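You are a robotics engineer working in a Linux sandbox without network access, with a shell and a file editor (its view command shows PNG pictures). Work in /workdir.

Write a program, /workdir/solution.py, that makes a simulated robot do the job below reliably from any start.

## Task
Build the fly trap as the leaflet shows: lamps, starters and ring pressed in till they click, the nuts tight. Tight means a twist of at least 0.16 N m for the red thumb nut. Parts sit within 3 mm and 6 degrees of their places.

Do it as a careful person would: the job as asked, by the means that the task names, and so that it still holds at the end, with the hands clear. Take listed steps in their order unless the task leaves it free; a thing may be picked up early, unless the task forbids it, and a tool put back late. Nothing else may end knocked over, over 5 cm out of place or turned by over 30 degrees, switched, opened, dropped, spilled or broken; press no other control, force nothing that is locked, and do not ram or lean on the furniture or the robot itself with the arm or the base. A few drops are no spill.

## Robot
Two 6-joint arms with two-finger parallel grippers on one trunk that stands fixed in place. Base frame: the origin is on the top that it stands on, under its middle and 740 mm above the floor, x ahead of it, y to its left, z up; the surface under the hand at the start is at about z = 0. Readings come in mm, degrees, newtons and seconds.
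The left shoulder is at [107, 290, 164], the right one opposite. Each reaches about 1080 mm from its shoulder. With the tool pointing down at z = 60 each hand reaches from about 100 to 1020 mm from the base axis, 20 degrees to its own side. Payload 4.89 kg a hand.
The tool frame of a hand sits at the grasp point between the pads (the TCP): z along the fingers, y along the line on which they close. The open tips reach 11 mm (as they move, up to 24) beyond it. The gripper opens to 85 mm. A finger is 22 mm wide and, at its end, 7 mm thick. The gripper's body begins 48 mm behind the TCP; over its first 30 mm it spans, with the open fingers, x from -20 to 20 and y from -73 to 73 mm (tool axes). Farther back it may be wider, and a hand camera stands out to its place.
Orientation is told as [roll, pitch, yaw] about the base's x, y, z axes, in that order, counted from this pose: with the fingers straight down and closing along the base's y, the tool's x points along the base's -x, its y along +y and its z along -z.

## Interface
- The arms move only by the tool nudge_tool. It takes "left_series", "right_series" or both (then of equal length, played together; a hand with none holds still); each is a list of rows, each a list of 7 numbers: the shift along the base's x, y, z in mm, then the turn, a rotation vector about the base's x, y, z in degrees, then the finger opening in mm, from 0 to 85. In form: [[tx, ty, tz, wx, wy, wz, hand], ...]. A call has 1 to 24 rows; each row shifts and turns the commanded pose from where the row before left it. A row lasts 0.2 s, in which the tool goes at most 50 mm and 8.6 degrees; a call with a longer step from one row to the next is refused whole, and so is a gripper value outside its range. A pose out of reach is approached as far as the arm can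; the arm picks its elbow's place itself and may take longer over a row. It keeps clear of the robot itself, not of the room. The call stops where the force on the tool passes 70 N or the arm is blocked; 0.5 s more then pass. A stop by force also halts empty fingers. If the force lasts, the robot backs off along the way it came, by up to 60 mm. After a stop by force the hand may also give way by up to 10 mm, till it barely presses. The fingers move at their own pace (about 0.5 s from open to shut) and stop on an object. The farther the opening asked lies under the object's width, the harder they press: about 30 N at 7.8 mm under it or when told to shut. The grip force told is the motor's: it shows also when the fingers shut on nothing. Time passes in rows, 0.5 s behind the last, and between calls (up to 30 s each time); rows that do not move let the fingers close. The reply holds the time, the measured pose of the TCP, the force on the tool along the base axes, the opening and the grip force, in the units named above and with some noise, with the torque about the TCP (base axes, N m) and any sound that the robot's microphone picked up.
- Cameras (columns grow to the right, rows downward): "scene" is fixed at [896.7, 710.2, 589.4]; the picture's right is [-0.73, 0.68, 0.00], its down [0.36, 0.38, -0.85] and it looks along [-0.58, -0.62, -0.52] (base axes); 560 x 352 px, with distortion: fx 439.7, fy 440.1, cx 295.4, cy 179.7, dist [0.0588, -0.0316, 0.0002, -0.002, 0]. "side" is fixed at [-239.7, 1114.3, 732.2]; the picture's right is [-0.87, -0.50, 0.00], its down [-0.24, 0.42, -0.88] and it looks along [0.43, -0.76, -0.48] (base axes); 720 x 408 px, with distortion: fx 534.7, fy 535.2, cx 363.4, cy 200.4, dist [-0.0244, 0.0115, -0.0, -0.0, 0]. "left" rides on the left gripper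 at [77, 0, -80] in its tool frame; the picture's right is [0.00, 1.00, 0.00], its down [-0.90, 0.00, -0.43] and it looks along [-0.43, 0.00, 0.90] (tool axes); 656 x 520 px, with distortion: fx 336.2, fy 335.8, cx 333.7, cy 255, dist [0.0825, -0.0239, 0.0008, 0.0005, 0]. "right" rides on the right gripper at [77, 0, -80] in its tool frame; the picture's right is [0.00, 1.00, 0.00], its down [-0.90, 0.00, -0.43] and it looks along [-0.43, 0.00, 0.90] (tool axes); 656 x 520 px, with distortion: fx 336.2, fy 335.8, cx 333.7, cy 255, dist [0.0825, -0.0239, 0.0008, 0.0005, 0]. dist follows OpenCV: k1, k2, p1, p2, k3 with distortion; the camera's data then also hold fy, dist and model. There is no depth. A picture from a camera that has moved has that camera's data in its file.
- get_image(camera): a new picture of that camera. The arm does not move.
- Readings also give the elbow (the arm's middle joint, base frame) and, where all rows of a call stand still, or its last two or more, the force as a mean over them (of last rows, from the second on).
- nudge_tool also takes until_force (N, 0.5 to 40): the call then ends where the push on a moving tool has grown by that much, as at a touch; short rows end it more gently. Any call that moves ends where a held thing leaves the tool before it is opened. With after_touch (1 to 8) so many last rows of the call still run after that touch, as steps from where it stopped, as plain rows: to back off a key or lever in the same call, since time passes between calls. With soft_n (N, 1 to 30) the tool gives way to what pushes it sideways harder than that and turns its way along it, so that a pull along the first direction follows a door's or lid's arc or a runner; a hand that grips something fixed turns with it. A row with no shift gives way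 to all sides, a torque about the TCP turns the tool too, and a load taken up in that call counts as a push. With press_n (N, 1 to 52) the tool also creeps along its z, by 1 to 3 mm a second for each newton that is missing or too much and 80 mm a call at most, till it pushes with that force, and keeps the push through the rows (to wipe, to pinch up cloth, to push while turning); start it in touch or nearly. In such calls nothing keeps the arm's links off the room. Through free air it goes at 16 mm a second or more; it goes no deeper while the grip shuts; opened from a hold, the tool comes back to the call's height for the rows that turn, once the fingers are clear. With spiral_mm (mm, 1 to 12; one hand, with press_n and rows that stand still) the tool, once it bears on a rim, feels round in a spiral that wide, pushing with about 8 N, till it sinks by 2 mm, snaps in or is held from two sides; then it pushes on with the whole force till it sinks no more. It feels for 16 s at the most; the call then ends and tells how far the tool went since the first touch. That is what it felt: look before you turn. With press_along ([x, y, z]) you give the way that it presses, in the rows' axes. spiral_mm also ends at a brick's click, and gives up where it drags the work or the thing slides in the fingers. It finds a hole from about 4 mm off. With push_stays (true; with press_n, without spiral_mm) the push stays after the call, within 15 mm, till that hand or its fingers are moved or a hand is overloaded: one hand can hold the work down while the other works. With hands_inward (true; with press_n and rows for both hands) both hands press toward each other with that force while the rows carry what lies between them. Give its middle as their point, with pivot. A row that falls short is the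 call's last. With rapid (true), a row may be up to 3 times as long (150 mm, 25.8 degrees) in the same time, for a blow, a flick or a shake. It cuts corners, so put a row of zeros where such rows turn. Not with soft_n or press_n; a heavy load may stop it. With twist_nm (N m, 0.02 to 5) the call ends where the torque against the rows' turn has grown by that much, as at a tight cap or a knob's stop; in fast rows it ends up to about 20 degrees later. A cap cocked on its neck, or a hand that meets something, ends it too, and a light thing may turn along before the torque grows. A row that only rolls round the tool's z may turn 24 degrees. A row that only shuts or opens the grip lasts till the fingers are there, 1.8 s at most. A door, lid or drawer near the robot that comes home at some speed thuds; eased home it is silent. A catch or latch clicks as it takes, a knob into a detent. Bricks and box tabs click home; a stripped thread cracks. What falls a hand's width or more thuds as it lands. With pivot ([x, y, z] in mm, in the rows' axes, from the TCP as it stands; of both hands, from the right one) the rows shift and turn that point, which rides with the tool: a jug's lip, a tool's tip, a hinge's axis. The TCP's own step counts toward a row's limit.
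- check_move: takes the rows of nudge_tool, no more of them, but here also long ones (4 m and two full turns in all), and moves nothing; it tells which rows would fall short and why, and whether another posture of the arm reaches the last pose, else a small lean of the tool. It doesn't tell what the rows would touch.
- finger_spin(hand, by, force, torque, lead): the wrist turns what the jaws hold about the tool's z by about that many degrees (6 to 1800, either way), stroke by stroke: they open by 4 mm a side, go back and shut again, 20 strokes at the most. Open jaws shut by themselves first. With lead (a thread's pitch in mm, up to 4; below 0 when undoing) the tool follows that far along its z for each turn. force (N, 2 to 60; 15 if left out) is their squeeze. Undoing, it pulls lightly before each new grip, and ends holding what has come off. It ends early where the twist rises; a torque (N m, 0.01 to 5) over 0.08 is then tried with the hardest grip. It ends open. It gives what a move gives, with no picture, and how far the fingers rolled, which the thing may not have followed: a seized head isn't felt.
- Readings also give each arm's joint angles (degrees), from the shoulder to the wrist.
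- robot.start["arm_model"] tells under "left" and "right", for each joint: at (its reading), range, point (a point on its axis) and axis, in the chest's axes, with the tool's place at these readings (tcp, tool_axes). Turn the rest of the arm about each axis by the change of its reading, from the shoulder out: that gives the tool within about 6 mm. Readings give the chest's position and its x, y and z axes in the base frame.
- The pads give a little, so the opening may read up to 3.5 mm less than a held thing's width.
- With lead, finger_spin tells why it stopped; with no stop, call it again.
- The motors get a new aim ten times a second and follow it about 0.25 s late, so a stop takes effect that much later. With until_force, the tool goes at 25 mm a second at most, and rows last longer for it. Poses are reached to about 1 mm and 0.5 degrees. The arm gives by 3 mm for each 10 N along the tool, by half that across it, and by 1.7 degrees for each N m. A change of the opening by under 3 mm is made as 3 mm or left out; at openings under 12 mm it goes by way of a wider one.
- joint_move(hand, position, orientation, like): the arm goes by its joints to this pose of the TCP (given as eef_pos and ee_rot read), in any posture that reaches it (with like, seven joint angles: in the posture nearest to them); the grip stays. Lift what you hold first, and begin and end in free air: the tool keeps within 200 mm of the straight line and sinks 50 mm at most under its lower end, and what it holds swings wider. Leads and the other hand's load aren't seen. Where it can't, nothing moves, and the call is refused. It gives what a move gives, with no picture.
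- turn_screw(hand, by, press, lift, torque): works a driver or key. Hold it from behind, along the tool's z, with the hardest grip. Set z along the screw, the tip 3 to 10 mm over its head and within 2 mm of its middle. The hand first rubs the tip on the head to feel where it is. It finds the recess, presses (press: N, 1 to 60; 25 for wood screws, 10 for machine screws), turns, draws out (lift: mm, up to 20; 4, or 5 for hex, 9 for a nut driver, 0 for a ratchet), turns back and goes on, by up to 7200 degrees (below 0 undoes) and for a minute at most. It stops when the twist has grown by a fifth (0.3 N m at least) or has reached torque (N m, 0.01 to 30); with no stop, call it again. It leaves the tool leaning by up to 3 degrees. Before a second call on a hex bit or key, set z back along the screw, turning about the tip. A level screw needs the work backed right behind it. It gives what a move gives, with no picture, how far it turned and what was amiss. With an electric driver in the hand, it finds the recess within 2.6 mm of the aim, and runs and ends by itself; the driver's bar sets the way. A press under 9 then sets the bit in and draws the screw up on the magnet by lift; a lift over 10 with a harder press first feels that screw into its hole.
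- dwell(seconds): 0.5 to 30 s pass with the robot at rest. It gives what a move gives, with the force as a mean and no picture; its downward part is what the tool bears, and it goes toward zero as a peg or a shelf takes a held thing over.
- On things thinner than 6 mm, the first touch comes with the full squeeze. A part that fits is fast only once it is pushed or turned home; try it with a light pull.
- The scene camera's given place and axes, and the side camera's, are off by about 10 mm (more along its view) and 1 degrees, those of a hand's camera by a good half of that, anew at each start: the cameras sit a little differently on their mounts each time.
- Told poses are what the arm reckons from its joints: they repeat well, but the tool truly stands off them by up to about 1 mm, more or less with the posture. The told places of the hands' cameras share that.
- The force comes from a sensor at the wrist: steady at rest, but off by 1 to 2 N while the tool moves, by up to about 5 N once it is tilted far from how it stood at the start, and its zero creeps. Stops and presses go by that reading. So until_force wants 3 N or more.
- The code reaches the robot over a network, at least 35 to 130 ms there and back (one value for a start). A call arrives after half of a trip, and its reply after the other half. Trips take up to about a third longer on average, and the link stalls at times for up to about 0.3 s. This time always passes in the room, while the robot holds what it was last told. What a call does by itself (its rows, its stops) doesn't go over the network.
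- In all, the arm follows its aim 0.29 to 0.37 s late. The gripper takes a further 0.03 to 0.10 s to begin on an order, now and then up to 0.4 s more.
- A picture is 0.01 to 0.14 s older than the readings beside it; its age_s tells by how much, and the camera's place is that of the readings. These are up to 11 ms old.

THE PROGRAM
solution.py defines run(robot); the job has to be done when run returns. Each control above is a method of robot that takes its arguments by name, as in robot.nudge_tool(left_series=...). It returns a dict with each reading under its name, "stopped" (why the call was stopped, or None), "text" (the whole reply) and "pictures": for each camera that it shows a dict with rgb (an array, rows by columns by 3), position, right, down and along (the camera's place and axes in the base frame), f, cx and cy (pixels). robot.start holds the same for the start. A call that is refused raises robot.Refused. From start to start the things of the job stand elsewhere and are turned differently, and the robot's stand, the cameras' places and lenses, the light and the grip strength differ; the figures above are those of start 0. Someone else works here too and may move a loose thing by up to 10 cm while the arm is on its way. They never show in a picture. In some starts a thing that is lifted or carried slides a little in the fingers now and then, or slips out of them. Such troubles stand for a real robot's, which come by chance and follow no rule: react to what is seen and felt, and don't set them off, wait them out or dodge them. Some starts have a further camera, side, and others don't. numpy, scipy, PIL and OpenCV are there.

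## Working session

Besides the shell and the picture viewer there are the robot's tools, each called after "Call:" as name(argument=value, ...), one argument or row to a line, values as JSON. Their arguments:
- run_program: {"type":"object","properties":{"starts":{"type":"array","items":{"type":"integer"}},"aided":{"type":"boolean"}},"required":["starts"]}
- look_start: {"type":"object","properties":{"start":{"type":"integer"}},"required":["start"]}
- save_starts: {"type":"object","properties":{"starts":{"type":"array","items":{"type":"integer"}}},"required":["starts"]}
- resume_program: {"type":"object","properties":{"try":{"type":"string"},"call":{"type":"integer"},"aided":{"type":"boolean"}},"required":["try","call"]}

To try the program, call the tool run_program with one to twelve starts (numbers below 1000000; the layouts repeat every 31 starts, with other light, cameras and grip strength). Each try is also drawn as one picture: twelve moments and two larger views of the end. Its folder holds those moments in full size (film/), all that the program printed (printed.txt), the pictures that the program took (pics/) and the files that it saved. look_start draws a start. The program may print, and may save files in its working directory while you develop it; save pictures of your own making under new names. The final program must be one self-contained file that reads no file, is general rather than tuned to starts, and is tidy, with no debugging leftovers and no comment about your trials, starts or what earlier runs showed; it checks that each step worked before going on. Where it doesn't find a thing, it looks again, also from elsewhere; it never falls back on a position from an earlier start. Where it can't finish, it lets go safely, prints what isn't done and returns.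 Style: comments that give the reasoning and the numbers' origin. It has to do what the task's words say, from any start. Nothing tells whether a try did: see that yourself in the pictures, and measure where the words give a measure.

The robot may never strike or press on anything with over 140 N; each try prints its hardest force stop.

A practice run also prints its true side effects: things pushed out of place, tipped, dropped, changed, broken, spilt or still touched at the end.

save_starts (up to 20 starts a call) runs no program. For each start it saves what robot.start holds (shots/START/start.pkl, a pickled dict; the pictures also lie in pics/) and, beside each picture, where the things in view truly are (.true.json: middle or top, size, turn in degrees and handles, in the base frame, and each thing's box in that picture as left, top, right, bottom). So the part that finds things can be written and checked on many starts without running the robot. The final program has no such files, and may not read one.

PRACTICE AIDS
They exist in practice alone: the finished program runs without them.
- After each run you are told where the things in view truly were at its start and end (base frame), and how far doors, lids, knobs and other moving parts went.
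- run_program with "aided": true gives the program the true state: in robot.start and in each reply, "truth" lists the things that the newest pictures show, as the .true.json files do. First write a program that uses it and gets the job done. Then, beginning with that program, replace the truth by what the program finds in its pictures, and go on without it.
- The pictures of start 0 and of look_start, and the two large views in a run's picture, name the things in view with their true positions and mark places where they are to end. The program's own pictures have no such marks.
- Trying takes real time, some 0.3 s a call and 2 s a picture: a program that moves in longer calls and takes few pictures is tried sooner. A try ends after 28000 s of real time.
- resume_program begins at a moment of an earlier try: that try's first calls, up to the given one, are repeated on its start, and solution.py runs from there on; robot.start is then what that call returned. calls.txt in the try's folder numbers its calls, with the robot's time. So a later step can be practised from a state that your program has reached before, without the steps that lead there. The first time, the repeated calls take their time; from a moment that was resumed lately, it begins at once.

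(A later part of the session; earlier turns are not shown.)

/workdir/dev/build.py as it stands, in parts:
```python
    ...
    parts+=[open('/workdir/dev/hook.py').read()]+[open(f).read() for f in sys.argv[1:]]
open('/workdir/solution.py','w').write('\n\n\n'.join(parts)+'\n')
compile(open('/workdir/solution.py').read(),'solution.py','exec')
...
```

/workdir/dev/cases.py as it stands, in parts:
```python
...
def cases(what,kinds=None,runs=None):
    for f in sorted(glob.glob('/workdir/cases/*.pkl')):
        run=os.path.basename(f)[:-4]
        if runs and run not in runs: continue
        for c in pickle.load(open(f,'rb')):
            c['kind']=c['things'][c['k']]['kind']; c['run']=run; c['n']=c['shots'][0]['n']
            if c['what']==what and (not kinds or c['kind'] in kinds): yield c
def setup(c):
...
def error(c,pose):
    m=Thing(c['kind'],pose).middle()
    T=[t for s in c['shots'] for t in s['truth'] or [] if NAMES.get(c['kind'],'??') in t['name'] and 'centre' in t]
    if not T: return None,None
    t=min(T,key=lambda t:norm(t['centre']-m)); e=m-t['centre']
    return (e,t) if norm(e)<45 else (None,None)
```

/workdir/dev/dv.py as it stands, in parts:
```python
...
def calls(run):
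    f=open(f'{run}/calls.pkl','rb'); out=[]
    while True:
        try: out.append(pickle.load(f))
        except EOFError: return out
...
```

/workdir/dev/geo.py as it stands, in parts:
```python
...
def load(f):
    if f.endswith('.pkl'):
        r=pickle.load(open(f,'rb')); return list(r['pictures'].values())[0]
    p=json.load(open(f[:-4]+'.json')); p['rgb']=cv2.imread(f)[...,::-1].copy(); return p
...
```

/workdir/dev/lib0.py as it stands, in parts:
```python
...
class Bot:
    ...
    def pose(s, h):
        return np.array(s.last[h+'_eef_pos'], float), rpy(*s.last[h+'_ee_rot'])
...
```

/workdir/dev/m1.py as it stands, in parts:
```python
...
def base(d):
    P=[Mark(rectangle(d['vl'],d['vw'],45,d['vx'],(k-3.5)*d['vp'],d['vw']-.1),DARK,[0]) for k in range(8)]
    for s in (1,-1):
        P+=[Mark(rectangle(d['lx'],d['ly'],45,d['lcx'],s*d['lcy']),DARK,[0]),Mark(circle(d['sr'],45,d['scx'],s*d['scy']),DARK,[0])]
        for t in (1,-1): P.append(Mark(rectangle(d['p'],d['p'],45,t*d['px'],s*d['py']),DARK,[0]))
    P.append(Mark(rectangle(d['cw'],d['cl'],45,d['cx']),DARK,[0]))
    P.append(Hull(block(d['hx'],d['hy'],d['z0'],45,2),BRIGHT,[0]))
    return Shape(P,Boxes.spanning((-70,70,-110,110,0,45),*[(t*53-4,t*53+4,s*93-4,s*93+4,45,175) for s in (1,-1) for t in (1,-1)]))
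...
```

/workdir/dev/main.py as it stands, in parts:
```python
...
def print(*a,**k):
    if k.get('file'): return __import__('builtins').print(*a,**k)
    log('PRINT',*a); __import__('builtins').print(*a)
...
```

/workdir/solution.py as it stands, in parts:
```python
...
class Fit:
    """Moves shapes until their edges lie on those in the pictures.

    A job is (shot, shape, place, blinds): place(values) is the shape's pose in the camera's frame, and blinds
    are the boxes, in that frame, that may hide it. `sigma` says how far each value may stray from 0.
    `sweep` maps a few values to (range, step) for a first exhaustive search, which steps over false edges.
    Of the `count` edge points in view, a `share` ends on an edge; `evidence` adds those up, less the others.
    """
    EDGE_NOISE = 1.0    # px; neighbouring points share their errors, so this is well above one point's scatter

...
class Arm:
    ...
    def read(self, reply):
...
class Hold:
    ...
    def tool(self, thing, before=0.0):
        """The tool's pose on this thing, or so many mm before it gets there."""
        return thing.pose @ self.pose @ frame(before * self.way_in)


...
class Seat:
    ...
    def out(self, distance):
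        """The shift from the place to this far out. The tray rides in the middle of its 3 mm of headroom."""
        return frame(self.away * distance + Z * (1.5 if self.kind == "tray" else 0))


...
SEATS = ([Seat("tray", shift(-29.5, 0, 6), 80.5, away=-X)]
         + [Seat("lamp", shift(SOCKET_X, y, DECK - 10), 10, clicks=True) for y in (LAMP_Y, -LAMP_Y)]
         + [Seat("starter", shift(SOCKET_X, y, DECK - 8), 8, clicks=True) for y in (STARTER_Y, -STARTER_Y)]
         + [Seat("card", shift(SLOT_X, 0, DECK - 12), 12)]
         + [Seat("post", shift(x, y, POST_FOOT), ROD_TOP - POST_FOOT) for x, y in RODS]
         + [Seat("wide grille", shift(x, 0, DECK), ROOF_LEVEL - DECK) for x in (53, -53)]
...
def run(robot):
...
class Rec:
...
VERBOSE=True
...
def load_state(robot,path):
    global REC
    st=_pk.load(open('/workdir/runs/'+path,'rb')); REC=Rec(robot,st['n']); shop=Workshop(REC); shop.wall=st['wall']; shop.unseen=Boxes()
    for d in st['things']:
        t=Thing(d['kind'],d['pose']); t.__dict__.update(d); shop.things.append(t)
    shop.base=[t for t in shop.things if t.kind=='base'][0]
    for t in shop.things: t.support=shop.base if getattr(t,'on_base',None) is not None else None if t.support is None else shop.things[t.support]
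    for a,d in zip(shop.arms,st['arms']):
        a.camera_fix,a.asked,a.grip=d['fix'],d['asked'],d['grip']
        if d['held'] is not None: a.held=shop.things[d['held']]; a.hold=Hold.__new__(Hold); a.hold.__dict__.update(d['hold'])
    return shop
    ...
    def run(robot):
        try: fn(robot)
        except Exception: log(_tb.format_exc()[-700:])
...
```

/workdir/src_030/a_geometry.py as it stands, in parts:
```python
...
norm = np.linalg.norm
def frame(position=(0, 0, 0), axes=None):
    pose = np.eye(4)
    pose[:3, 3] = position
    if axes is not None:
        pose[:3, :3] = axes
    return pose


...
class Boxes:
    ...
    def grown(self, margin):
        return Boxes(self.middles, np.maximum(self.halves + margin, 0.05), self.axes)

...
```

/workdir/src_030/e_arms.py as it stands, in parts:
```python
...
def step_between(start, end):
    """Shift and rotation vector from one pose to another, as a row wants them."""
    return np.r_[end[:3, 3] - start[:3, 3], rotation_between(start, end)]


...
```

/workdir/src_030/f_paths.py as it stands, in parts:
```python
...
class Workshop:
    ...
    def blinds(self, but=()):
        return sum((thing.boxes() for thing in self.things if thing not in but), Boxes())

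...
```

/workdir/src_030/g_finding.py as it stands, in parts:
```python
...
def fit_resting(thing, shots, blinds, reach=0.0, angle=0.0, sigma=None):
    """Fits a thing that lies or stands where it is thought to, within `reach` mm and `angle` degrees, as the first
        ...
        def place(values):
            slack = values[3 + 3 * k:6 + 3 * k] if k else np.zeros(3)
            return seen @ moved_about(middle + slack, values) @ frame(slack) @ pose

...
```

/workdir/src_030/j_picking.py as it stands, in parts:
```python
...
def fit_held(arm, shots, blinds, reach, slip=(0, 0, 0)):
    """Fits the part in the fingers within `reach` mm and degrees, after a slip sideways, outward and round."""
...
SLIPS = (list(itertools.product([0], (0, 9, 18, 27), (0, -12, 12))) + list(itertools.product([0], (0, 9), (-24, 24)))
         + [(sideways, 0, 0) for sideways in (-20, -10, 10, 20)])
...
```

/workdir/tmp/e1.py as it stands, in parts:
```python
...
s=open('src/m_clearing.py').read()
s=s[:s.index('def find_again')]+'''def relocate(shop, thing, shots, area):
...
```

```bash
cd /workdir && cat runs/036_start15/log.txt | grep -v fit_ | cut -c1-160; grep "fit_held" runs/030_start15/log.txt | cut -c1-150 | head -30
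```

```text
[567 887s c1] closed 28.0 0.53 [-1.14  0.12  0.04 -0.01  0.28 -0.04]
[570 890s c1] 30 28.0 0.65 [-1.16  0.07  0.05 -0.01  0.21 -0.05]
[573 895s c1] 150 28.0 0.82 [-1.23  0.07  0.21 -0.01  0.05 -0.02]
[576 917s c1] dwelt 28.0 0.82 [-1.23  0.06  0.21 -0.01  0.06 -0.04]
[579 923s c1] y+45 28.0 0.65 [-1.42  0.03 -0.28  0.    0.57  0.02]
[582 940s c1] dwelt 28.0 0.65 [-1.42  0.02 -0.28  0.    0.58  0.01]
[586 950s c1] x+40 28.0 0.89 [-1.26  0.04  0.28 -0.    0.05 -0.15]
[589 967s c1] dwelt 28.0 0.89 [-1.26  0.04  0.28 -0.    0.05 -0.15]
[594 979s c1] z60 28.0 0.55 [-1.3  -0.15  0.35  0.01  0.13 -0.12]
[597 996s c1] dwelt 28.0 0.55 [-1.29 -0.15  0.36  0.01  0.13 -0.12]
[598 1001s c1]   > left nudge_tool ['heard: thud', 'stopped in row 20 (left hand): the held thing left the tool; the comma']
[598 1001s c1] ck (most recent call last):
  File "solution.py", line 2561, in run
    arm.glide(home@t,15); tell(tag); arm.call('dwell',seconds=15); tell('dwelt'); arm.glide(home,15)
                                                                                  ~~~~~~~~~^^^^^^^^^
  File "solution.py", line 810, in glide
    stopped = self.follow([[self.aim, goal]], pace)
  File "solution.py", line 803, in follow
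    stopped = self.nudge(part, **options)
  File "solution.py", line 793, in nudge
    raise Gone(thing, "slipped out of the fingers")
<run_path>.Gone: the wide grille slipped out of the fingers

[103 142s c15]     fit_held < measure_grip [101, 103] [0.94 0.19] 347 [-0.39  0.15 -0.04 -0.01 -0.05  0.12] 94
[108 147s c16]     fit_held < measure_grip [106, 108] [0.95 0.68] 377 [-0.04  0.16 -0.05 -0.   -0.07  0.11] 136
[138 201s c18]     fit_held < measure_grip [136, 138] [0.94 0.4 ] 320 [ 1.69  0.13 -0.08  0.   -0.75  0.  ] 51
[155 231s c20]     fit_held < measure_grip [153, 155] [0.77 0.86] 212 [-1.71  0.01  1.87 -0.    1.19  0.01] 52
[160 237s c22]     fit_held < measure_grip [158, 160] [0.66 0.83] 207 [ 0.08 -0.05  2.2   0.01 -0.22 -0.02] 44
[192 296s c25]     fit_held < measure_grip [190, 192] [0.89 0.47] 389 [-0.58  0.16 -0.08  0.    0.13 -0.12] 39
[208 321s c27]     fit_held < measure_grip [206, 208] [0.62 0.78] 210 [ 0.16  0.01  1.98 -0.    0.11  0.  ] 36
[213 326s c28]     fit_held < measure_grip [211, 213] [0.4  0.81] 192 [ 0.16 -0.02  0.87  0.   -0.3  -0.01] 23
[250 392s c32]     fit_held < measure_grip [248, 250] [0.89 0.79] 146 [-0.56 -0.    1.08  0.   -0.71 -0.01] 40
[264 412s c33]     fit_held < measure_grip [262, 264] [0.84 1.  ] 95 [-0.54  0.    0.31  0.    0.   -0.  ] 28
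[269 417s c34]     fit_held < measure_grip [267, 269] [0.79 0.97] 92 [ 0.24  0.06 -0.29 -0.   -0.13 -0.  ] 20
[306 472s c35]     fit_held < measure_grip [304, 306] [0.87 1.  ] 170 [ 0.56  0.25  0.36 -0.    0.81  0.06] 61
[321 500s c35]     fit_held < measure_grip [319, 321] [0.97 0.9 ] 105 [-0.12  0.01  0.12  0.    0.48 -0.  ] 32
[326 504s c36]     fit_held < measure_grip [324, 326] [0.65 0.85] 102 [-0.18  0.03  0.06  0.   -0.36 -0.  ] 18
[355 550s c38]     fit_held < measure_grip [353, 355] [0.99 0.75] 308 [-0.06  0.01 -0.08  0.01  0.22  0.05] 47
[360 556s c39]     fit_held < measure_grip [358, 360] [0.99 0.89] 300 [ 0.39 -0.01  0.02  0.02 -0.4   0.  ] 65
[386 593s c40]     fit_held < measure_grip [384, 386] [0.74 0.66] 300 [-0.28 -0.11  0.95  0.02 -0.01 -0.04] 81
[391 599s c42]     fit_held < measure_grip [389, 391] [0.73 0.86] 292 [-0.1  -0.08 -0.03  0.03 -0.13 -0.03] 91
[420 646s c44]     fit_held < measure_grip [418, 420] [0.33 0.61] 310 [-0.27 -0.32  0.14  0.01  0.35 -0.03] 14
[447 690s c46]     fit_held < measure_grip [445, 447] [0.72 0.68] 312 [-0.61 -0.1   1.03  0.01 -0.31 -0.03] 63
[452 695s c48]     fit_held < measure_grip [450, 452] [0.65 0.65] 304 [-0.31 -0.04  0.28  0.01  0.04 -0.03] 52
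[482 751s c50]     fit_held < measure_grip [480, 482] [0.86 0.78] 298 [-0.88  0.11  1.11 -0.01 -0.23  0.04] 115
[487 756s c52]     fit_held < measure_grip [485, 487] [0.83 0.9 ] 291 [-0.08  0.1   0.08 -0.01 -0.    0.03] 106
[517 808s c55]     fit_held < measure_grip [515, 517] [0.86 0.58] 320 [ 0.79  0.01  3.78  0.02 -0.64  0.04] 103
[522 814s c57]     fit_held < measure_grip [520, 522] [0.82 0.73] 331 [-0.83  0.05 -0.63  0.    0.54 -0.04] 126
```

```bash
cd /workdir && for s in 33 12 14 31 36 37; do echo == $s; awk '/SEAT 19 ring/{f=1} f' runs/030_start$s/log.txt | grep "fit_held\|stop on\|seat out\|PRINT" | head -12 | cut -c1-140; done; sed -e "s/^def tighten.*//; s/^_las=.*//; s/^def look_at_seat.*//" dev/replay.py > /dev/null
```

```text
== 33
[883 1982s c92] PRINT ring: the ring had to be moved first
[903 2013s c92]     fit_held < measure_grip [901, 903] [0.85 0.37] 132 [ 1.59  0.01 -0.78  0.   -0.29  0.  ] 14
[919 2036s c94]     fit_held < measure_grip [917, 919] [1. 1.] 14 [ 0.07  0.02 -0.37 -0.   -0.09 -0.  ] 9
[924 2040s c95]     fit_held < measure_grip [922, 924] [1. 1.] 7 [ 0.02 -0.01 -0.59  0.    0.01  0.  ] 3
[927 2049s c95]    stop on way to -4: out 2.7 [  0.48   0.57 165.86  -0.06  -0.5  179.88] F [ 1.72 -2.18  1.51]
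[928 2052s c95]    stop on way to -14: out 1.2 [  0.08   0.63 164.36  -0.06  -0.03 179.89] F [ 1.7  -0.68  1.51]
[934 2057s c96]   seat out 0.2
[934 2057s c96] PRINT The fly trap is built.
== 12
[928 2087s c95]     fit_held < measure_grip [926, 928] [0.93 0.64] 248 [ 0.08 -0.1   0.5   0.    1.1  -0.05] 108
[943 2112s c96]     fit_held < measure_grip [941, 943] [0.8 1. ] 17 [-0.04  0.02  0.05 -0.   -0.01 -0.  ] 9
[948 2117s c96]     fit_held < measure_grip [946, 948] [0.43 1.  ] 11 [ 0.82  0.   -0.26  0.    0.15  0.  ] 2
[951 2125s c97]    stop on way to -4: out 2.0 [  0.03   0.12 165.25   0.02   0.09  -0.29] F [-0.  -0.2  1.7]
[952 2128s c97]    stop on way to -14: out 0.6 [ -0.31   0.15 163.75   0.32  -0.11  -0.19] F [-0.7 -0.4  1.9]
[958 2134s c97]   seat out 0.4
[958 2134s c97] PRINT The fly trap is built.
== 14
[917 2076s c101]     fit_held < measure_grip [915, 917] [0.91 0.67] 241 [ 0.01 -0.44  0.49  0.    1.44 -0.17] 112
[932 2103s c103]     fit_held < measure_grip [930, 932] [1. 1.] 18 [-0.14 -0.01  0.18  0.   -0.37  0.  ] 11
[937 2108s c104]     fit_held < measure_grip [935, 937] [0.6 1. ] 11 [ 0.64  0.01  0.1  -0.    0.08 -0.  ] 4
[940 2117s c104]    stop on way to -4: out 1.7 [ -0.18   0.08 164.88   0.06   0.01   0.1 ] F [-0.41 -0.7   1.6 ]
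[941 2120s c104]    stop on way to -14: out 0.5 [ -0.31   0.06 163.68   0.16  -0.19   0.1 ] F [-0.91 -0.6   1.49]
[947 2125s c105]   seat out 0.2
[947 2125s c105] PRINT The fly trap is built.
== 31
[900 1964s c92]     fit_held < measure_grip [898, 900] [0.76 0.44] 286 [-0.09  0.05 -0.22 -0.    1.66  0.02] 83
[915 1989s c94]     fit_held < measure_grip [913, 915] [1. 1.] 18 [-0.6   0.02  0.47 -0.   -0.25  0.  ] 11
[920 1993s c94]     fit_held < measure_grip [918, 920] [0.29 0.83] 13 [ 0.91 -0.01  0.31  0.    0.13 -0.  ] 2
[923 2000s c95]    stop on way to -4: out 5.9 [ -0.33   0.35 169.12  -0.02   0.45   0.21] F [ 0.13 -2.3  -0.1 ]
[924 2004s c95]    stop on way to -14: out 0.5 [ -0.76   0.29 163.71  -0.22   0.05   0.11] F [-0.07 -2.1  -0.5 ]
[930 2008s c96]   seat out -0.1
[930 2008s c96] PRINT The fly trap is built.
== 36
[951 2085s c94] PRINT ring: the ring had to be moved first
[972 2122s c96]     fit_held < measure_grip [970, 972] [0.7  0.39] 99 [-0.21 -0.01 -0.41  0.    0.42  0.  ] 13
[988 2145s c98]     fit_held < measure_grip [986, 988] [0.5 1. ] 16 [ 0.3   0.01  0.68 -0.   -0.05  0.  ] 10
[993 2150s c98]     fit_held < measure_grip [991, 993] [0. 1.] 8 [ 0.27 -0.    0.02  0.    0.07  0.  ] 3
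[993 2150s c99] PRINT ring: the ring has turned in the fingers
[1003 2167s c100]     fit_held < measure_grip [1001, 1003] [1.   0.25] 54 [-3.66 -0.02 -1.03  0.   -0.8  -0.  ] 4
[1003 2167s c101] PRINT ring: the ring has turned in the fingers
[1011 2174s c102]     fit_held < measure_grip [1009, 1011] [1.   0.93] 16 [-0.73 -0.02  0.09  0.   -0.14 -0.  ] 9
[1016 2179s c102]     fit_held < measure_grip [1014, 1016] [1.   0.92] 15 [ 0.41 -0.01 -0.59  0.    0.02  0.  ] 8
[1019 2188s c102]    stop on way to -4: out 2.2 [ -0.12  -0.33 165.38   0.2   -0.06   0.21] F [-0.6 -0.2  0.8]
[1020 2190s c102]    stop on way to -14: out 1.0 [ -0.24  -0.35 164.17  -0.2   -0.16   0.11] F [-1.41  0.69  0.89]
[1026 2196s c103]   seat out 0.1
== 37
[1061 2314s c119]     fit_held < measure_grip [1059, 1061] [0.68 0.3 ] 100 [-0.26  0.03 -0.23  0.   -0.77 -0.  ] 8
[1075 2334s c120]     fit_held < measure_grip [1073, 1075] [1. 1.] 15 [-0.91 -0.01 -0.    0.    0.07  0.  ] 10
[1080 2338s c120]     fit_held < measure_grip [1078, 1080] [0.4  0.75] 4 [-0.74 -0.01 -1.13  0.   -0.2   0.  ] 1
[1082 2344s c121]    stop on way to -4: out 9.7 [   0.17    1.1   172.88   -0.39    0.61 -179.69] F [1.54 3.48 0.2 ]
[1084 2349s c121]    stop on way to -4: out 2.9 [  0.14   0.97 166.07  -0.56   0.02 179.81] F [1.73 3.58 1.5 ]
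[1085 2352s c121]    stop on way to -14: out 1.5 [  0.16   1.13 164.68  -0.4   -0.3  179.81] F [2.58 2.52 0.6 ]
[1091 2358s c122]   seat out 0.2
[1091 2358s c122] PRINT The fly trap is built.
```

```bash
cd /workdir && cat > dev/replay2.py <<'E'
"""Replays a recorded run with its own solution.py and dumps test cases: python dev/replay2.py RUN"""
import sys,glob,os,pickle,tempfile
RUN=sys.argv[1]; DIR='/workdir/runs/'+RUN
exec(compile(open(DIR+'/solution.py').read(),'solution.py','exec'))
os.chdir(tempfile.mkdtemp()); cv2.imwrite=lambda *a: None; VERBOSE=False; save_state=lambda *a: None
def calls(run):
    f=open(f'{run}/calls.pkl','rb'); out=[]
    while True:
        try: out.append(pickle.load(f))
        except EOFError: return out
class Replay:
    class Refused(Exception): pass
    def __init__(s):
        s.C=calls(DIR); s.n=0; s.start=s.C[0][2]
    def __getattr__(s,name):
        def call(**kw):
            s.n+=1; nm,k,r=s.C[s.n]
            assert nm==name,(s.n,nm,name)
            r=dict(r)
            if r.get('pictures'):
                r['pictures']={c:dict(p,rgb=cv2.imread(f'{DIR}/c{s.n:04d}_{c}.png')[...,::-1].copy()) for c,p in r['pictures'].items()}
            return r
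        return call
def ref(s): return dict(n=s.n,eye=s.eye.copy(),robot=(s.robot.middles,s.robot.halves,s.robot.axes),tool=s.tool,opening=s.opening,truth=R.C[s.n][2].get('truth'))
def world(shop): return [dict(kind=t.kind,pose=t.pose.copy(),support=shop.things.index(t.support) if t.support in shop.things else None) for t in shop.things]
_mg=measure_grip
def measure_grip(shop,arm,shots,*a):
    c=dict(what='grip',caller=sys._getframe(1).f_code.co_name,things=world(shop),k=shop.things.index(arm.held),grip=arm.grip.copy(),hold=dict(arm.hold.__dict__),tool=arm.tool.copy(),arm=arm.name,opening=arm.opening,shots=[ref(s) for s in shots]); OUT.append(c)
    try: return _mg(shop,arm,shots,*a)
    finally: c['after']=arm.grip.copy()
_la=look_again
def look_again(shop,thing,shot,*a):
    c=dict(what='look',caller=sys._getframe(1).f_code.co_name,things=world(shop),k=shop.things.index(thing),shots=[ref(shot)]); OUT.append(c)
    c['ok']=_la(shop,thing,shot,*a); c['after']=thing.pose.copy(); return c['ok']
_sg=sight
def sight(shop,arm,*a):
    shots=_sg(shop,arm,*a); f=sys._getframe(1)
    if f.f_code.co_name=='look_at_seat':
        L=f.f_locals; OUT.append(dict(what='seat',things=world(shop),k=shop.things.index(L['thing']),seat=SEATS.index(L['seat']),place=L['place'],shots=[ref(s) for s in shots]))
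    return shots
R=Replay(); OUT=[]; _print=print; print=lambda *a,**k: __import__('builtins').print(*a,**k) if k.get('file') else None
run(R)
sys.stdout.write(f'{RUN} {R.n} {len(R.C)} {len(OUT)}\n')
pickle.dump(OUT,open(f'/workdir/cases/{RUN}.pkl','wb'))
E
ls cases; time (for s in 42 33 35 39 12 14 15 31 32 34 36 37; do echo 030_start$s; done | OMP_NUM_THREADS=1 xargs -P 2 -n 1 python dev/replay2.py)
```

```text
026_start1.pkl
026_start10.pkl
026_start11.pkl
026_start13.pkl
026_start2.pkl
026_start3.pkl
026_start4.pkl
026_start5.pkl
026_start6.pkl
026_start7.pkl
026_start8.pkl
026_start9.pkl
030_start33 938 939 88
030_start42 1028 1029 92
030_start39 503 504 53
030_start35 908 909 87
030_start12 962 963 89
030_start14 951 952 88
030_start15 698 699 82
030_start31 934 935 87
030_start32 954 955 85
030_start34 1136 1137 105
030_start36 1030 1031 95
030_start37 1095 1096 101
real	8m34.998s
user	15m26.035s
sys	0m5.459s
```

```bash
cd /workdir && cat > /tmp/t.py <<'E'
exec(open('dev/cases.py').read())
part=int(sys.argv[1]); runs=sorted(os.path.basename(f)[:-4] for f in glob.glob('cases/*.pkl'))[part::2]
R=[]
for c in cases('grip',runs=runs):
    shop,thing,arm,shots=setup(c); bl=shop.blinds([thing])
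    f=fit_held(arm,shots,bl,4); row=dict(run=c['run'],n=c['n'],kind=c['kind'],caller=c['caller'],ns=len(shots))
    def d(f):
        e,t=error(c,arm.tool@f.grip)
        return dict(share=f.share,shares=f.shares,count=f.count,ev=f.evidence,step=step_between(arm.grip@frame(arm.hold.at),f.grip@frame(arm.hold.at)),err=None if e is None else norm(e))
    row['base']=d(f); e,t=error(c,arm.tool@arm.grip); row['prior']=None if e is None else norm(e)
    row['slips']=[d(fit_held(arm,shots,bl,6.5,s)) for s in SLIPS] if f.share<0.85 else []
    R.append(row)
pickle.dump(R,open(f'/tmp/grips{part}.pkl','wb'))
E
time (OMP_NUM_THREADS=1 python /tmp/t.py 0 & OMP_NUM_THREADS=1 python /tmp/t.py 1; wait)
cat > /tmp/u.py <<'E'
import pickle,numpy as np
np.set_printoptions(precision=1,suppress=True,linewidth=170)
R=sum((pickle.load(open(f'/tmp/grips{k}.pkl','rb')) for k in (0,1)),[])
print(len(R))
for r in R:
    b=r['base']
    if not r['slips']: continue
    s=max(r['slips'],key=lambda s:s['ev']); take=s['ev']>b['ev']+4+0.07*b['count']
    f=lambda b:f"{b['share']:.2f}/{b['count']}/{b['ev']:.0f} {b['step'][[0,2,4]]} e={b['err'] and round(b['err'],1)}"
    if take or b['share']<0.4 or (b['err'] or 0)>4: print(r['run'][4:],r['n'],r['kind'][:6],r['caller'][:4],f(b),'|',f(s),'TAKE'*take)
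E
python /tmp/u.py | cut -c1-150 | head -90
```

```text
1098
real	7m50.307s
user	14m38.657s
sys	0m4.029s
Traceback (most recent call last):
  File "/tmp/u.py", line 10, in <module>
    if take or b['share']<0.4 or (b['err'] or 0)>4: print(r['run'][4:],r['n'],r['kind'][:6],r['caller'][:4],f(b),'|',f(s),'TAKE'*take)
                                                                                                                          ~~~~~~^~~~~
TypeError: can't multiply sequence by non-int of type 'numpy.bool'
```

```bash
cd /workdir && sed -i "s/'TAKE'\*take/'TAKE'*int(take)/" /tmp/u.py; python /tmp/u.py | sed 's/  */ /g' | cut -c1-150 | head -100
```

```text
1098
start11 830 narrow line 0.58/273/67 [-2.2 2.4 -2. ] e=20.5 | 0.99/303/179 [18.3 3.6 -2.2] e=0.3 TAKE
start11 835 narrow line 0.38/285/17 [ 2.9 -2.3 1.8] e=21.9 | 0.93/311/170 [17. -2.3 7.8] e=3.1 TAKE
start11 845 narrow line 0.62/320/91 [ 2.1 -0.6 0. ] e=20.8 | 0.97/320/186 [22.4 -2.6 -0.2] e=0.5 TAKE
start11 850 narrow line 0.48/345/58 [ 1.4 -1.4 5.2] e=19.3 | 0.87/359/178 [20.5 -4.9 6.5] e=0.5 TAKE
start11 855 narrow line 0.24/346/-16 [1.3 0.2 1. ] e=27.4 | 0.43/389/47 [ 5.2 -6.7 22.1] e=4.6 TAKE
start4 572 narrow line 0.62/286/76 [-4.3 0.4 -0.3] e=20.1 | 0.92/308/156 [15.6 0.3 0. ] e=0.3 TAKE
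start8 1065 ring line 0.20/40/-5 [-1.2 1.1 -0. ] e=None | 0.37/59/-1 [ 0.9 -1.7 -23.8] e=None 
start15 418 post line 0.42/310/14 [-0.3 0.1 0.4] e=24.1 | 0.56/327/50 [ 0.1 25.7 0.1] e=1.9 TAKE
start34 923 ring line 0.16/19/-3 [2.3 1.2 0.4] e=None | 0.52/25/4 [-1.5 -1.1 11.6] e=None TAKE
start34 975 ring line 0.36/44/2 [-3.3 -2.5 -0.8] e=None | 0.71/28/10 [ 1.3 2.2 -11.7] e=None TAKE
start34 990 ring line 0.71/14/4 [ 0.1 -0.4 -0. ] e=None | 0.74/31/11 [-0.8 -1.8 11.2] e=None TAKE
start34 1001 ring line 0.12/32/-5 [0.2 0.2 0. ] e=None | 0.57/30/7 [-6.2 1.8 0.9] e=None TAKE
start34 1006 ring line 0.37/35/1 [3. 1.7 0.6] e=None | 0.52/29/5 [ 6.1 -1.9 -0.8] e=None 
start34 1045 ring line 0.60/10/2 [-0.1 -0.2 -0. ] e=None | 0.86/22/10 [-4.6 -2.7 23.3] e=None TAKE
start34 1120 ring line 0.50/10/1 [ 0. -0.2 0. ] e=None | 0.85/20/9 [-4.3 -2.7 23.3] e=None TAKE
start36 652 narrow line 0.49/237/34 [ 0.2 0.8 -0.2] e=13.3 | 0.84/233/105 [ 0.1 13.6 -0.1] e=0.9 TAKE
start36 991 ring line 0.75/8/3 [0.3 0. 0.1] e=None | 0.71/24/8 [-1.8 -0.5 11.5] e=None TAKE
start36 1001 ring line 0.39/54/4 [-3.7 -1. -0.8] e=None | 0.79/28/12 [ 2.1 0.4 -11.7] e=None TAKE
start10 922 ring line 0.39/46/3 [-0.2 1.1 0.2] e=None | 0.43/44/4 [-0.3 1.2 0.3] e=None 
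start13 593 wide g line 0.53/348/65 [ 2.2 4.2 -1.4] e=3.0 | 0.73/345/123 [-1.6 6.8 0.6] e=2.0 TAKE
start13 666 narrow line 0.65/281/85 [ 0.3 -1. 0. ] e=1.3 | 0.77/281/113 [ 1.2 -0.9 -0.5] e=1.0 TAKE
start3 537 wide g line 0.63/340/93 [-3.1 0.5 -0.2] e=10.9 | 0.73/357/128 [ 7.5 -0.3 -0.1] e=0.6 TAKE
start3 542 wide g line 0.52/361/64 [-3.5 -0.6 3.8] e=15.5 | 0.82/388/161 [10.8 -1.7 5.7] e=0.4 TAKE
start3 615 narrow line 0.63/272/71 [ 0.6 0.4 -0.9] e=19.8 | 0.72/301/104 [19.7 0.6 -0.1] e=0.3 TAKE
start3 620 narrow line 0.47/288/38 [ 0.7 -1.5 3.1] e=21.4 | 0.85/303/138 [17.1 -1.5 6.8] e=2.4 TAKE
start3 630 narrow line 0.55/315/62 [ 1.5 -1.7 -0.1] e=20.4 | 0.84/297/132 [22.1 -3.1 -0.4] e=1.2 TAKE
start3 635 narrow line 0.42/338/34 [ 2. -2. 2.9] e=20.9 | 0.86/349/163 [17.9 -4.1 6.9] e=1.8 TAKE
start3 645 narrow line 0.53/368/68 [ 0.2 -1.4 0.7] e=20.6 | 0.82/342/150 [21.1 -5.6 -0.1] e=0.8 TAKE
start3 650 narrow line 0.50/366/57 [ 0.9 -1.3 4.3] e=20.5 | 0.85/381/173 [18.7 -6.8 5.8] e=0.7 TAKE
start3 655 narrow line 0.14/364/-56 [-0.5 -0. 0.1] e=29.4 | 0.50/347/55 [-3. -1. 13.3] e=20.5 TAKE
start3 664 narrow line 0.48/361/51 [ 0.3 -2.6 -0.1] e=18.6 | 0.60/425/101 [22.7 -5.9 0.1] e=6.8 TAKE
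start3 669 narrow line 0.31/338/-5 [-2.4 2. -1.7] e=28.3 | 0.72/376/122 [14.6 -8.8 6.4] e=2.0 TAKE
start3 974 ring line 0.39/46/3 [-0.5 0.8 -0.1] e=None | 0.54/41/7 [ 0.2 0.8 -1.4] e=None 
start7 387 post line 0.38/339/7 [3.6 1.5 0.2] e=18.2 | 0.70/303/59 [-0.2 20.4 -0. ] e=1.1 TAKE
start7 395 post line 0.42/292/18 [ 0.7 4.2 -0.7] e=15.2 | 0.62/296/56 [-1. 21.5 0.3] e=2.1 TAKE
start7 403 post line 0.33/282/-2 [ 1.3 3.6 -1.5] e=15.8 | 0.58/295/52 [-0.9 21.4 0.1] e=2.3 TAKE
start7 408 post line 0.51/299/36 [-0.1 -2.2 0.6] e=17.0 | 0.59/293/49 [ 0.6 14.8 0.1] e=0.6 
start7 449 post line 0.46/293/27 [ 2.4 3.1 -0.9] e=13.1 | 0.63/292/63 [ 2.3 15. -0.8] e=1.7 TAKE
start7 742 roof line 0.57/592/118 [-0.1 -0.3 -0.1] e=0.9 | 0.66/591/167 [ 1.8 -0.9 -0.5] e=1.8 TAKE
start35 894 ring line 0.56/9/2 [ 0.4 -0.1 0.1] e=None | 0.68/25/8 [-4.3 -3. 23.4] e=None TAKE
start37 704 narrow line 0.55/265/51 [-1.5 -0.4 -0. ] e=9.3 | 0.77/273/102 [-1.6 8.9 0.1] e=1.1 TAKE
start42 963 ring hand 0.46/145/16 [-0.2 -1.3 -0.5] e=None | 0.71/147/43 [-2.3 1.9 -5.8] e=None TAKE
start42 1012 ring line 0.26/38/-3 [3.7 2.2 0.9] e=None | 0.68/28/8 [-3.7 -2.5 23.4] e=None TAKE
```

```bash
cd /workdir && cat > /tmp/t.py <<'E'
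exec(open('dev/cases.py').read())
import collections
R=collections.defaultdict(list)
for c in cases('seat'):
    shop,thing,arm,shots=setup(c); seat=SEATS[c['seat']]; place=c['place']
    meant=shop.base.pose@place; thing.pose=meant
    fit=fit_resting(thing,shots,shop.blinds([thing]).grown(-0.3),sigma=(2,2,2,1.5,1.5,3))
    off=step_between(meant,thing.pose); out=off[:3]@meant[:3,:3]@place[:3,:3].T@seat.away
    R[c['kind']].append((fit.share,fit.count,out,norm(off[:3])-abs(out),norm(off[3:]),len(shots),c['run'][4:],c['n'],np.round(fit.shares,2)))
for k,v in R.items():
    a=np.array([x[:6] for x in v]); print(k,len(v),'share',np.percentile(a[:,0],[0,10,50]),'count min',a[:,1].min(),'out',a[:,2].min().round(1),a[:,2].max().round(1),'side',a[:,3].max().round(1),'rot',a[:,4].max().round(1),'unwatched',(a[:,5]<2).sum())
    for x in v:
        if x[0]<0.55 or x[3]>1.5 or x[4]>3.5: print('    ',np.round(x[:6],2),*x[6:])
E
python /tmp/t.py
```

```text
tray 12 share [0.85 0.91 0.97] count min 51.0 out -1.0 1.2 side 0.3 rot 0.7 unwatched 0
lamp 24 share [0.68 0.75 0.79] count min 283.0 out 0.5 1.6 side 0.2 rot 1.0 unwatched 0
starter 24 share [0.77 0.88 0.93] count min 88.0 out -0.6 0.2 side 0.2 rot 0.7 unwatched 0
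card 12 share [0.41 0.55 0.94] count min 271.0 out -0.5 0.7 side 1.6 rot 2.8 unwatched 0
     [  0.96 271.    -0.53   1.62   0.9    2.  ] start37 379 [1.   0.93]
     [  0.41 309.     0.67   0.2    2.72   2.  ] start39 428 [0.   0.82]
     [  0.53 290.    -0.3    0.14   1.37   2.  ] start42 411 [0.01 1.  ]
post 44 share [0.69 0.74 0.8 ] count min 234.0 out -0.2 1.1 side 2.1 rot 1.7 unwatched 0
     [  0.8  280.    -0.     2.09   0.8    2.  ] start31 495 [0.82 0.76]
     [  0.79 239.     0.77   2.07   1.66   2.  ] start35 448 [0.85 0.7 ]
     [  0.82 248.     0.07   1.71   0.62   2.  ] start42 549 [0.88 0.74]
wide grille 21 share [0.61 0.76 0.9 ] count min 151.0 out -0.8 1.7 side 1.0 rot 0.7 unwatched 0
narrow grille 20 share [0.82 0.87 0.93] count min 73.0 out -0.7 -0.2 side 0.5 rot 0.6 unwatched 0
roof 10 share [0.79 0.89 0.91] count min 673.0 out -0.7 1.0 side 1.0 rot 0.5 unwatched 0
nut 40 share [0.87 0.93 0.96] count min 124.0 out -0.3 0.7 side 1.0 rot 0.7 unwatched 0
ring 6 share [0.84 0.84 0.88] count min 108.0 out -0.1 0.4 side 0.6 rot 0.7 unwatched 0
```

```bash
cd /workdir && cat > /tmp/t.py <<'E'
exec(open('dev/dv.py').read())
C=calls('runs/030_start33'); k=0
for n,c in enumerate(C):
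    if c[0]=='finger_spin':
        r=c[2]; h=c[1]['hand']; print(n,c[1],[l for l in r['text'].split('\n') if not l.startswith(('left','right','chest','time'))],r[h+'_wrist_torque'],r[h+'_opening'],r[h+'_eef_pos'][2],[ (t['centre'],t['yaw']) for t in r.get('truth',[]) if 'nut' in t['name']]); k+=1
        if k>5: break
E
python /tmp/t.py | cut -c1-520; grep "twist " runs/030_start33/log.txt | head -18; grep -n "SEAT 1[4-6]\|STATE before1[4-9]" runs/030_start33/log.txt; python - <<'E'
exec(open('/workdir/dev/dv.py').read())
for s in (33,12,14,31,36,37):
    C=calls(f'/workdir/runs/030_start{s}')
    print(s,[t['centre'] for t in C[0][2].get('truth',[]) if 'nut' in t['name']])
E
```

```text
695 {'hand': 'left', 'by': 1800, 'lead': 1.0, 'force': 15, 'torque': 0.25} ['head pan, tilt: [4.8, 61.6]', 'fingers rolled: 1060.0', 'strokes: 7'] [0.02, -0.2, 0.0] 35.1 189.9 [([422.0, -411.0, 8.0], 178.0)]
696 {'hand': 'left', 'by': 1800, 'lead': 1.0, 'force': 15, 'torque': 0.25} ['head pan, tilt: [4.8, 61.6]', 'fingers rolled: 900.0', 'strokes: 6'] [0.0, -0.19, 0.0] 35.1 189.1 [([422.0, -411.0, 8.0], 178.0)]
697 {'hand': 'left', 'by': 1800, 'lead': 1.0, 'force': 15, 'torque': 0.25} ['head pan, tilt: [4.8, 61.6]', 'fingers rolled: 203.0', 'strokes: 4', 'stopped: the twist at the wrist rose to the torque asked for'] [-0.03, -0.18, 0.0] 35.1 188.5 [([422.0, -411.0, 8.0], 178.0)]
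698 {'hand': 'left', 'by': 1800, 'lead': 1.0, 'force': 15, 'torque': 0.25} ['head pan, tilt: [4.8, 61.6]', 'fingers rolled: 0.0', 'strokes: 2', 'stopped: the twist at the wrist rose to the torque asked for'] [-0.05, -0.21, -0.01] 35.1 188.6 [([422.0, -411.0, 8.0], 178.0)]
730 {'hand': 'left', 'by': 1800, 'lead': 1.0, 'force': 15, 'torque': 0.25} ['head pan, tilt: [4.8, 61.6]', 'fingers rolled: 1050.0', 'strokes: 7'] [-0.04, -0.21, -0.01] 35.7 189.4 [([422.0, -411.0, 8.0], 178.0)]
731 {'hand': 'left', 'by': 1800, 'lead': 1.0, 'force': 15, 'torque': 0.25} ['head pan, tilt: [4.8, 61.6]', 'fingers rolled: 900.0', 'strokes: 6'] [-0.05, -0.15, 0.0] 35.7 186.9 [([422.0, -411.0, 8.0], 178.0)]
[697 1232s c80]   > left finger_spin ['fingers rolled: 203.0', 'strokes: 4', 'stopped: the twist at the wrist rose to the torque asked for', 203.0, np.float64(0.0), np.float64(188.5)]
[698 1243s c80]   > left finger_spin ['fingers rolled: 0.0', 'strokes: 2', 'stopped: the twist at the wrist rose to the torque asked for', 0.0, np.float64(-0.01), np.float64(188.6)]
[732 1439s c83]   > left finger_spin ['fingers rolled: 228.0', 'strokes: 4', 'stopped: the twist at the wrist rose to the torque asked for', 228.0, np.float64(0.0), np.float64(186.4)]
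[733 1450s c83]   > left finger_spin ['fingers rolled: 0.0', 'strokes: 2', 'stopped: the twist at the wrist rose to the torque asked for', 0.0, np.float64(-0.01), np.float64(186.5)]
[767 1643s c85]   > left finger_spin ['fingers rolled: 81.0', 'strokes: 3', 'stopped: the twist at the wrist rose to the torque asked for', 81.0, np.float64(0.0), np.float64(187.1)]
[768 1654s c85]   > left finger_spin ['fingers rolled: 0.0', 'strokes: 2', 'stopped: the twist at the wrist rose to the torque asked for', 0.0, np.float64(-0.01), np.float64(187.0)]
[811 1865s c89]   > right finger_spin ['fingers rolled: 81.0', 'strokes: 3', 'stopped: the twist at the wrist rose to the torque asked for', 81.0, np.float64(-0.05), np.float64(186.8)]
[812 1877s c89]   > right finger_spin ['fingers rolled: 0.0', 'strokes: 2', 'stopped: the twist at the wrist rose to the torque asked for', 0.0, np.float64(-0.04), np.float64(186.6)]
[825 1893s c90]    twist -1.6 0.24 23.7
[826 1894s c90]    twist -3.8 0.26 23.7
[834 1905s c90]    twist -1.7 0.2 24.0
[835 1907s c90]    twist -3.6 0.14 24.0
[836 1908s c90]    twist -5.8 0.19 24.0
[837 1909s c90]    twist -7.6 0.17 24.0
[838 1911s c90]    twist -9.8 0.12 24.0
[839 1912s c90]    twist -11.5 0.26 24.0
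[847 1926s c90]    twist -1.5 0.22 24.0
[848 1927s c90]    twist -3.5 0.27 24.0
309:[633 985s c72] SEAT 14 roof build_in real 1900
310:[633 985s c72] STATE before14 633
327:[668 1040s c78] SEAT 15 nut build_in real 2012
328:[668 1040s c78] STATE before15 668
349:[704 1249s c81] SEAT 16 nut build_in real 2763
350:[704 1249s c81] STATE before16 704
372:[739 1456s c83] STATE before17 739
394:[774 1660s c86] STATE before18 774
416:[818 1883s c90] STATE before19 818
33 [[422.0, -411.0, 8.0]]
12 [[247.0, -285.0, 8.0]]
14 [[146.0, -191.0, 8.0]]
31 [[229.0, -443.0, 8.0]]
36 [[285.0, -467.0, 8.0]]
37 [[201.0, -487.0, 8.0]]
```

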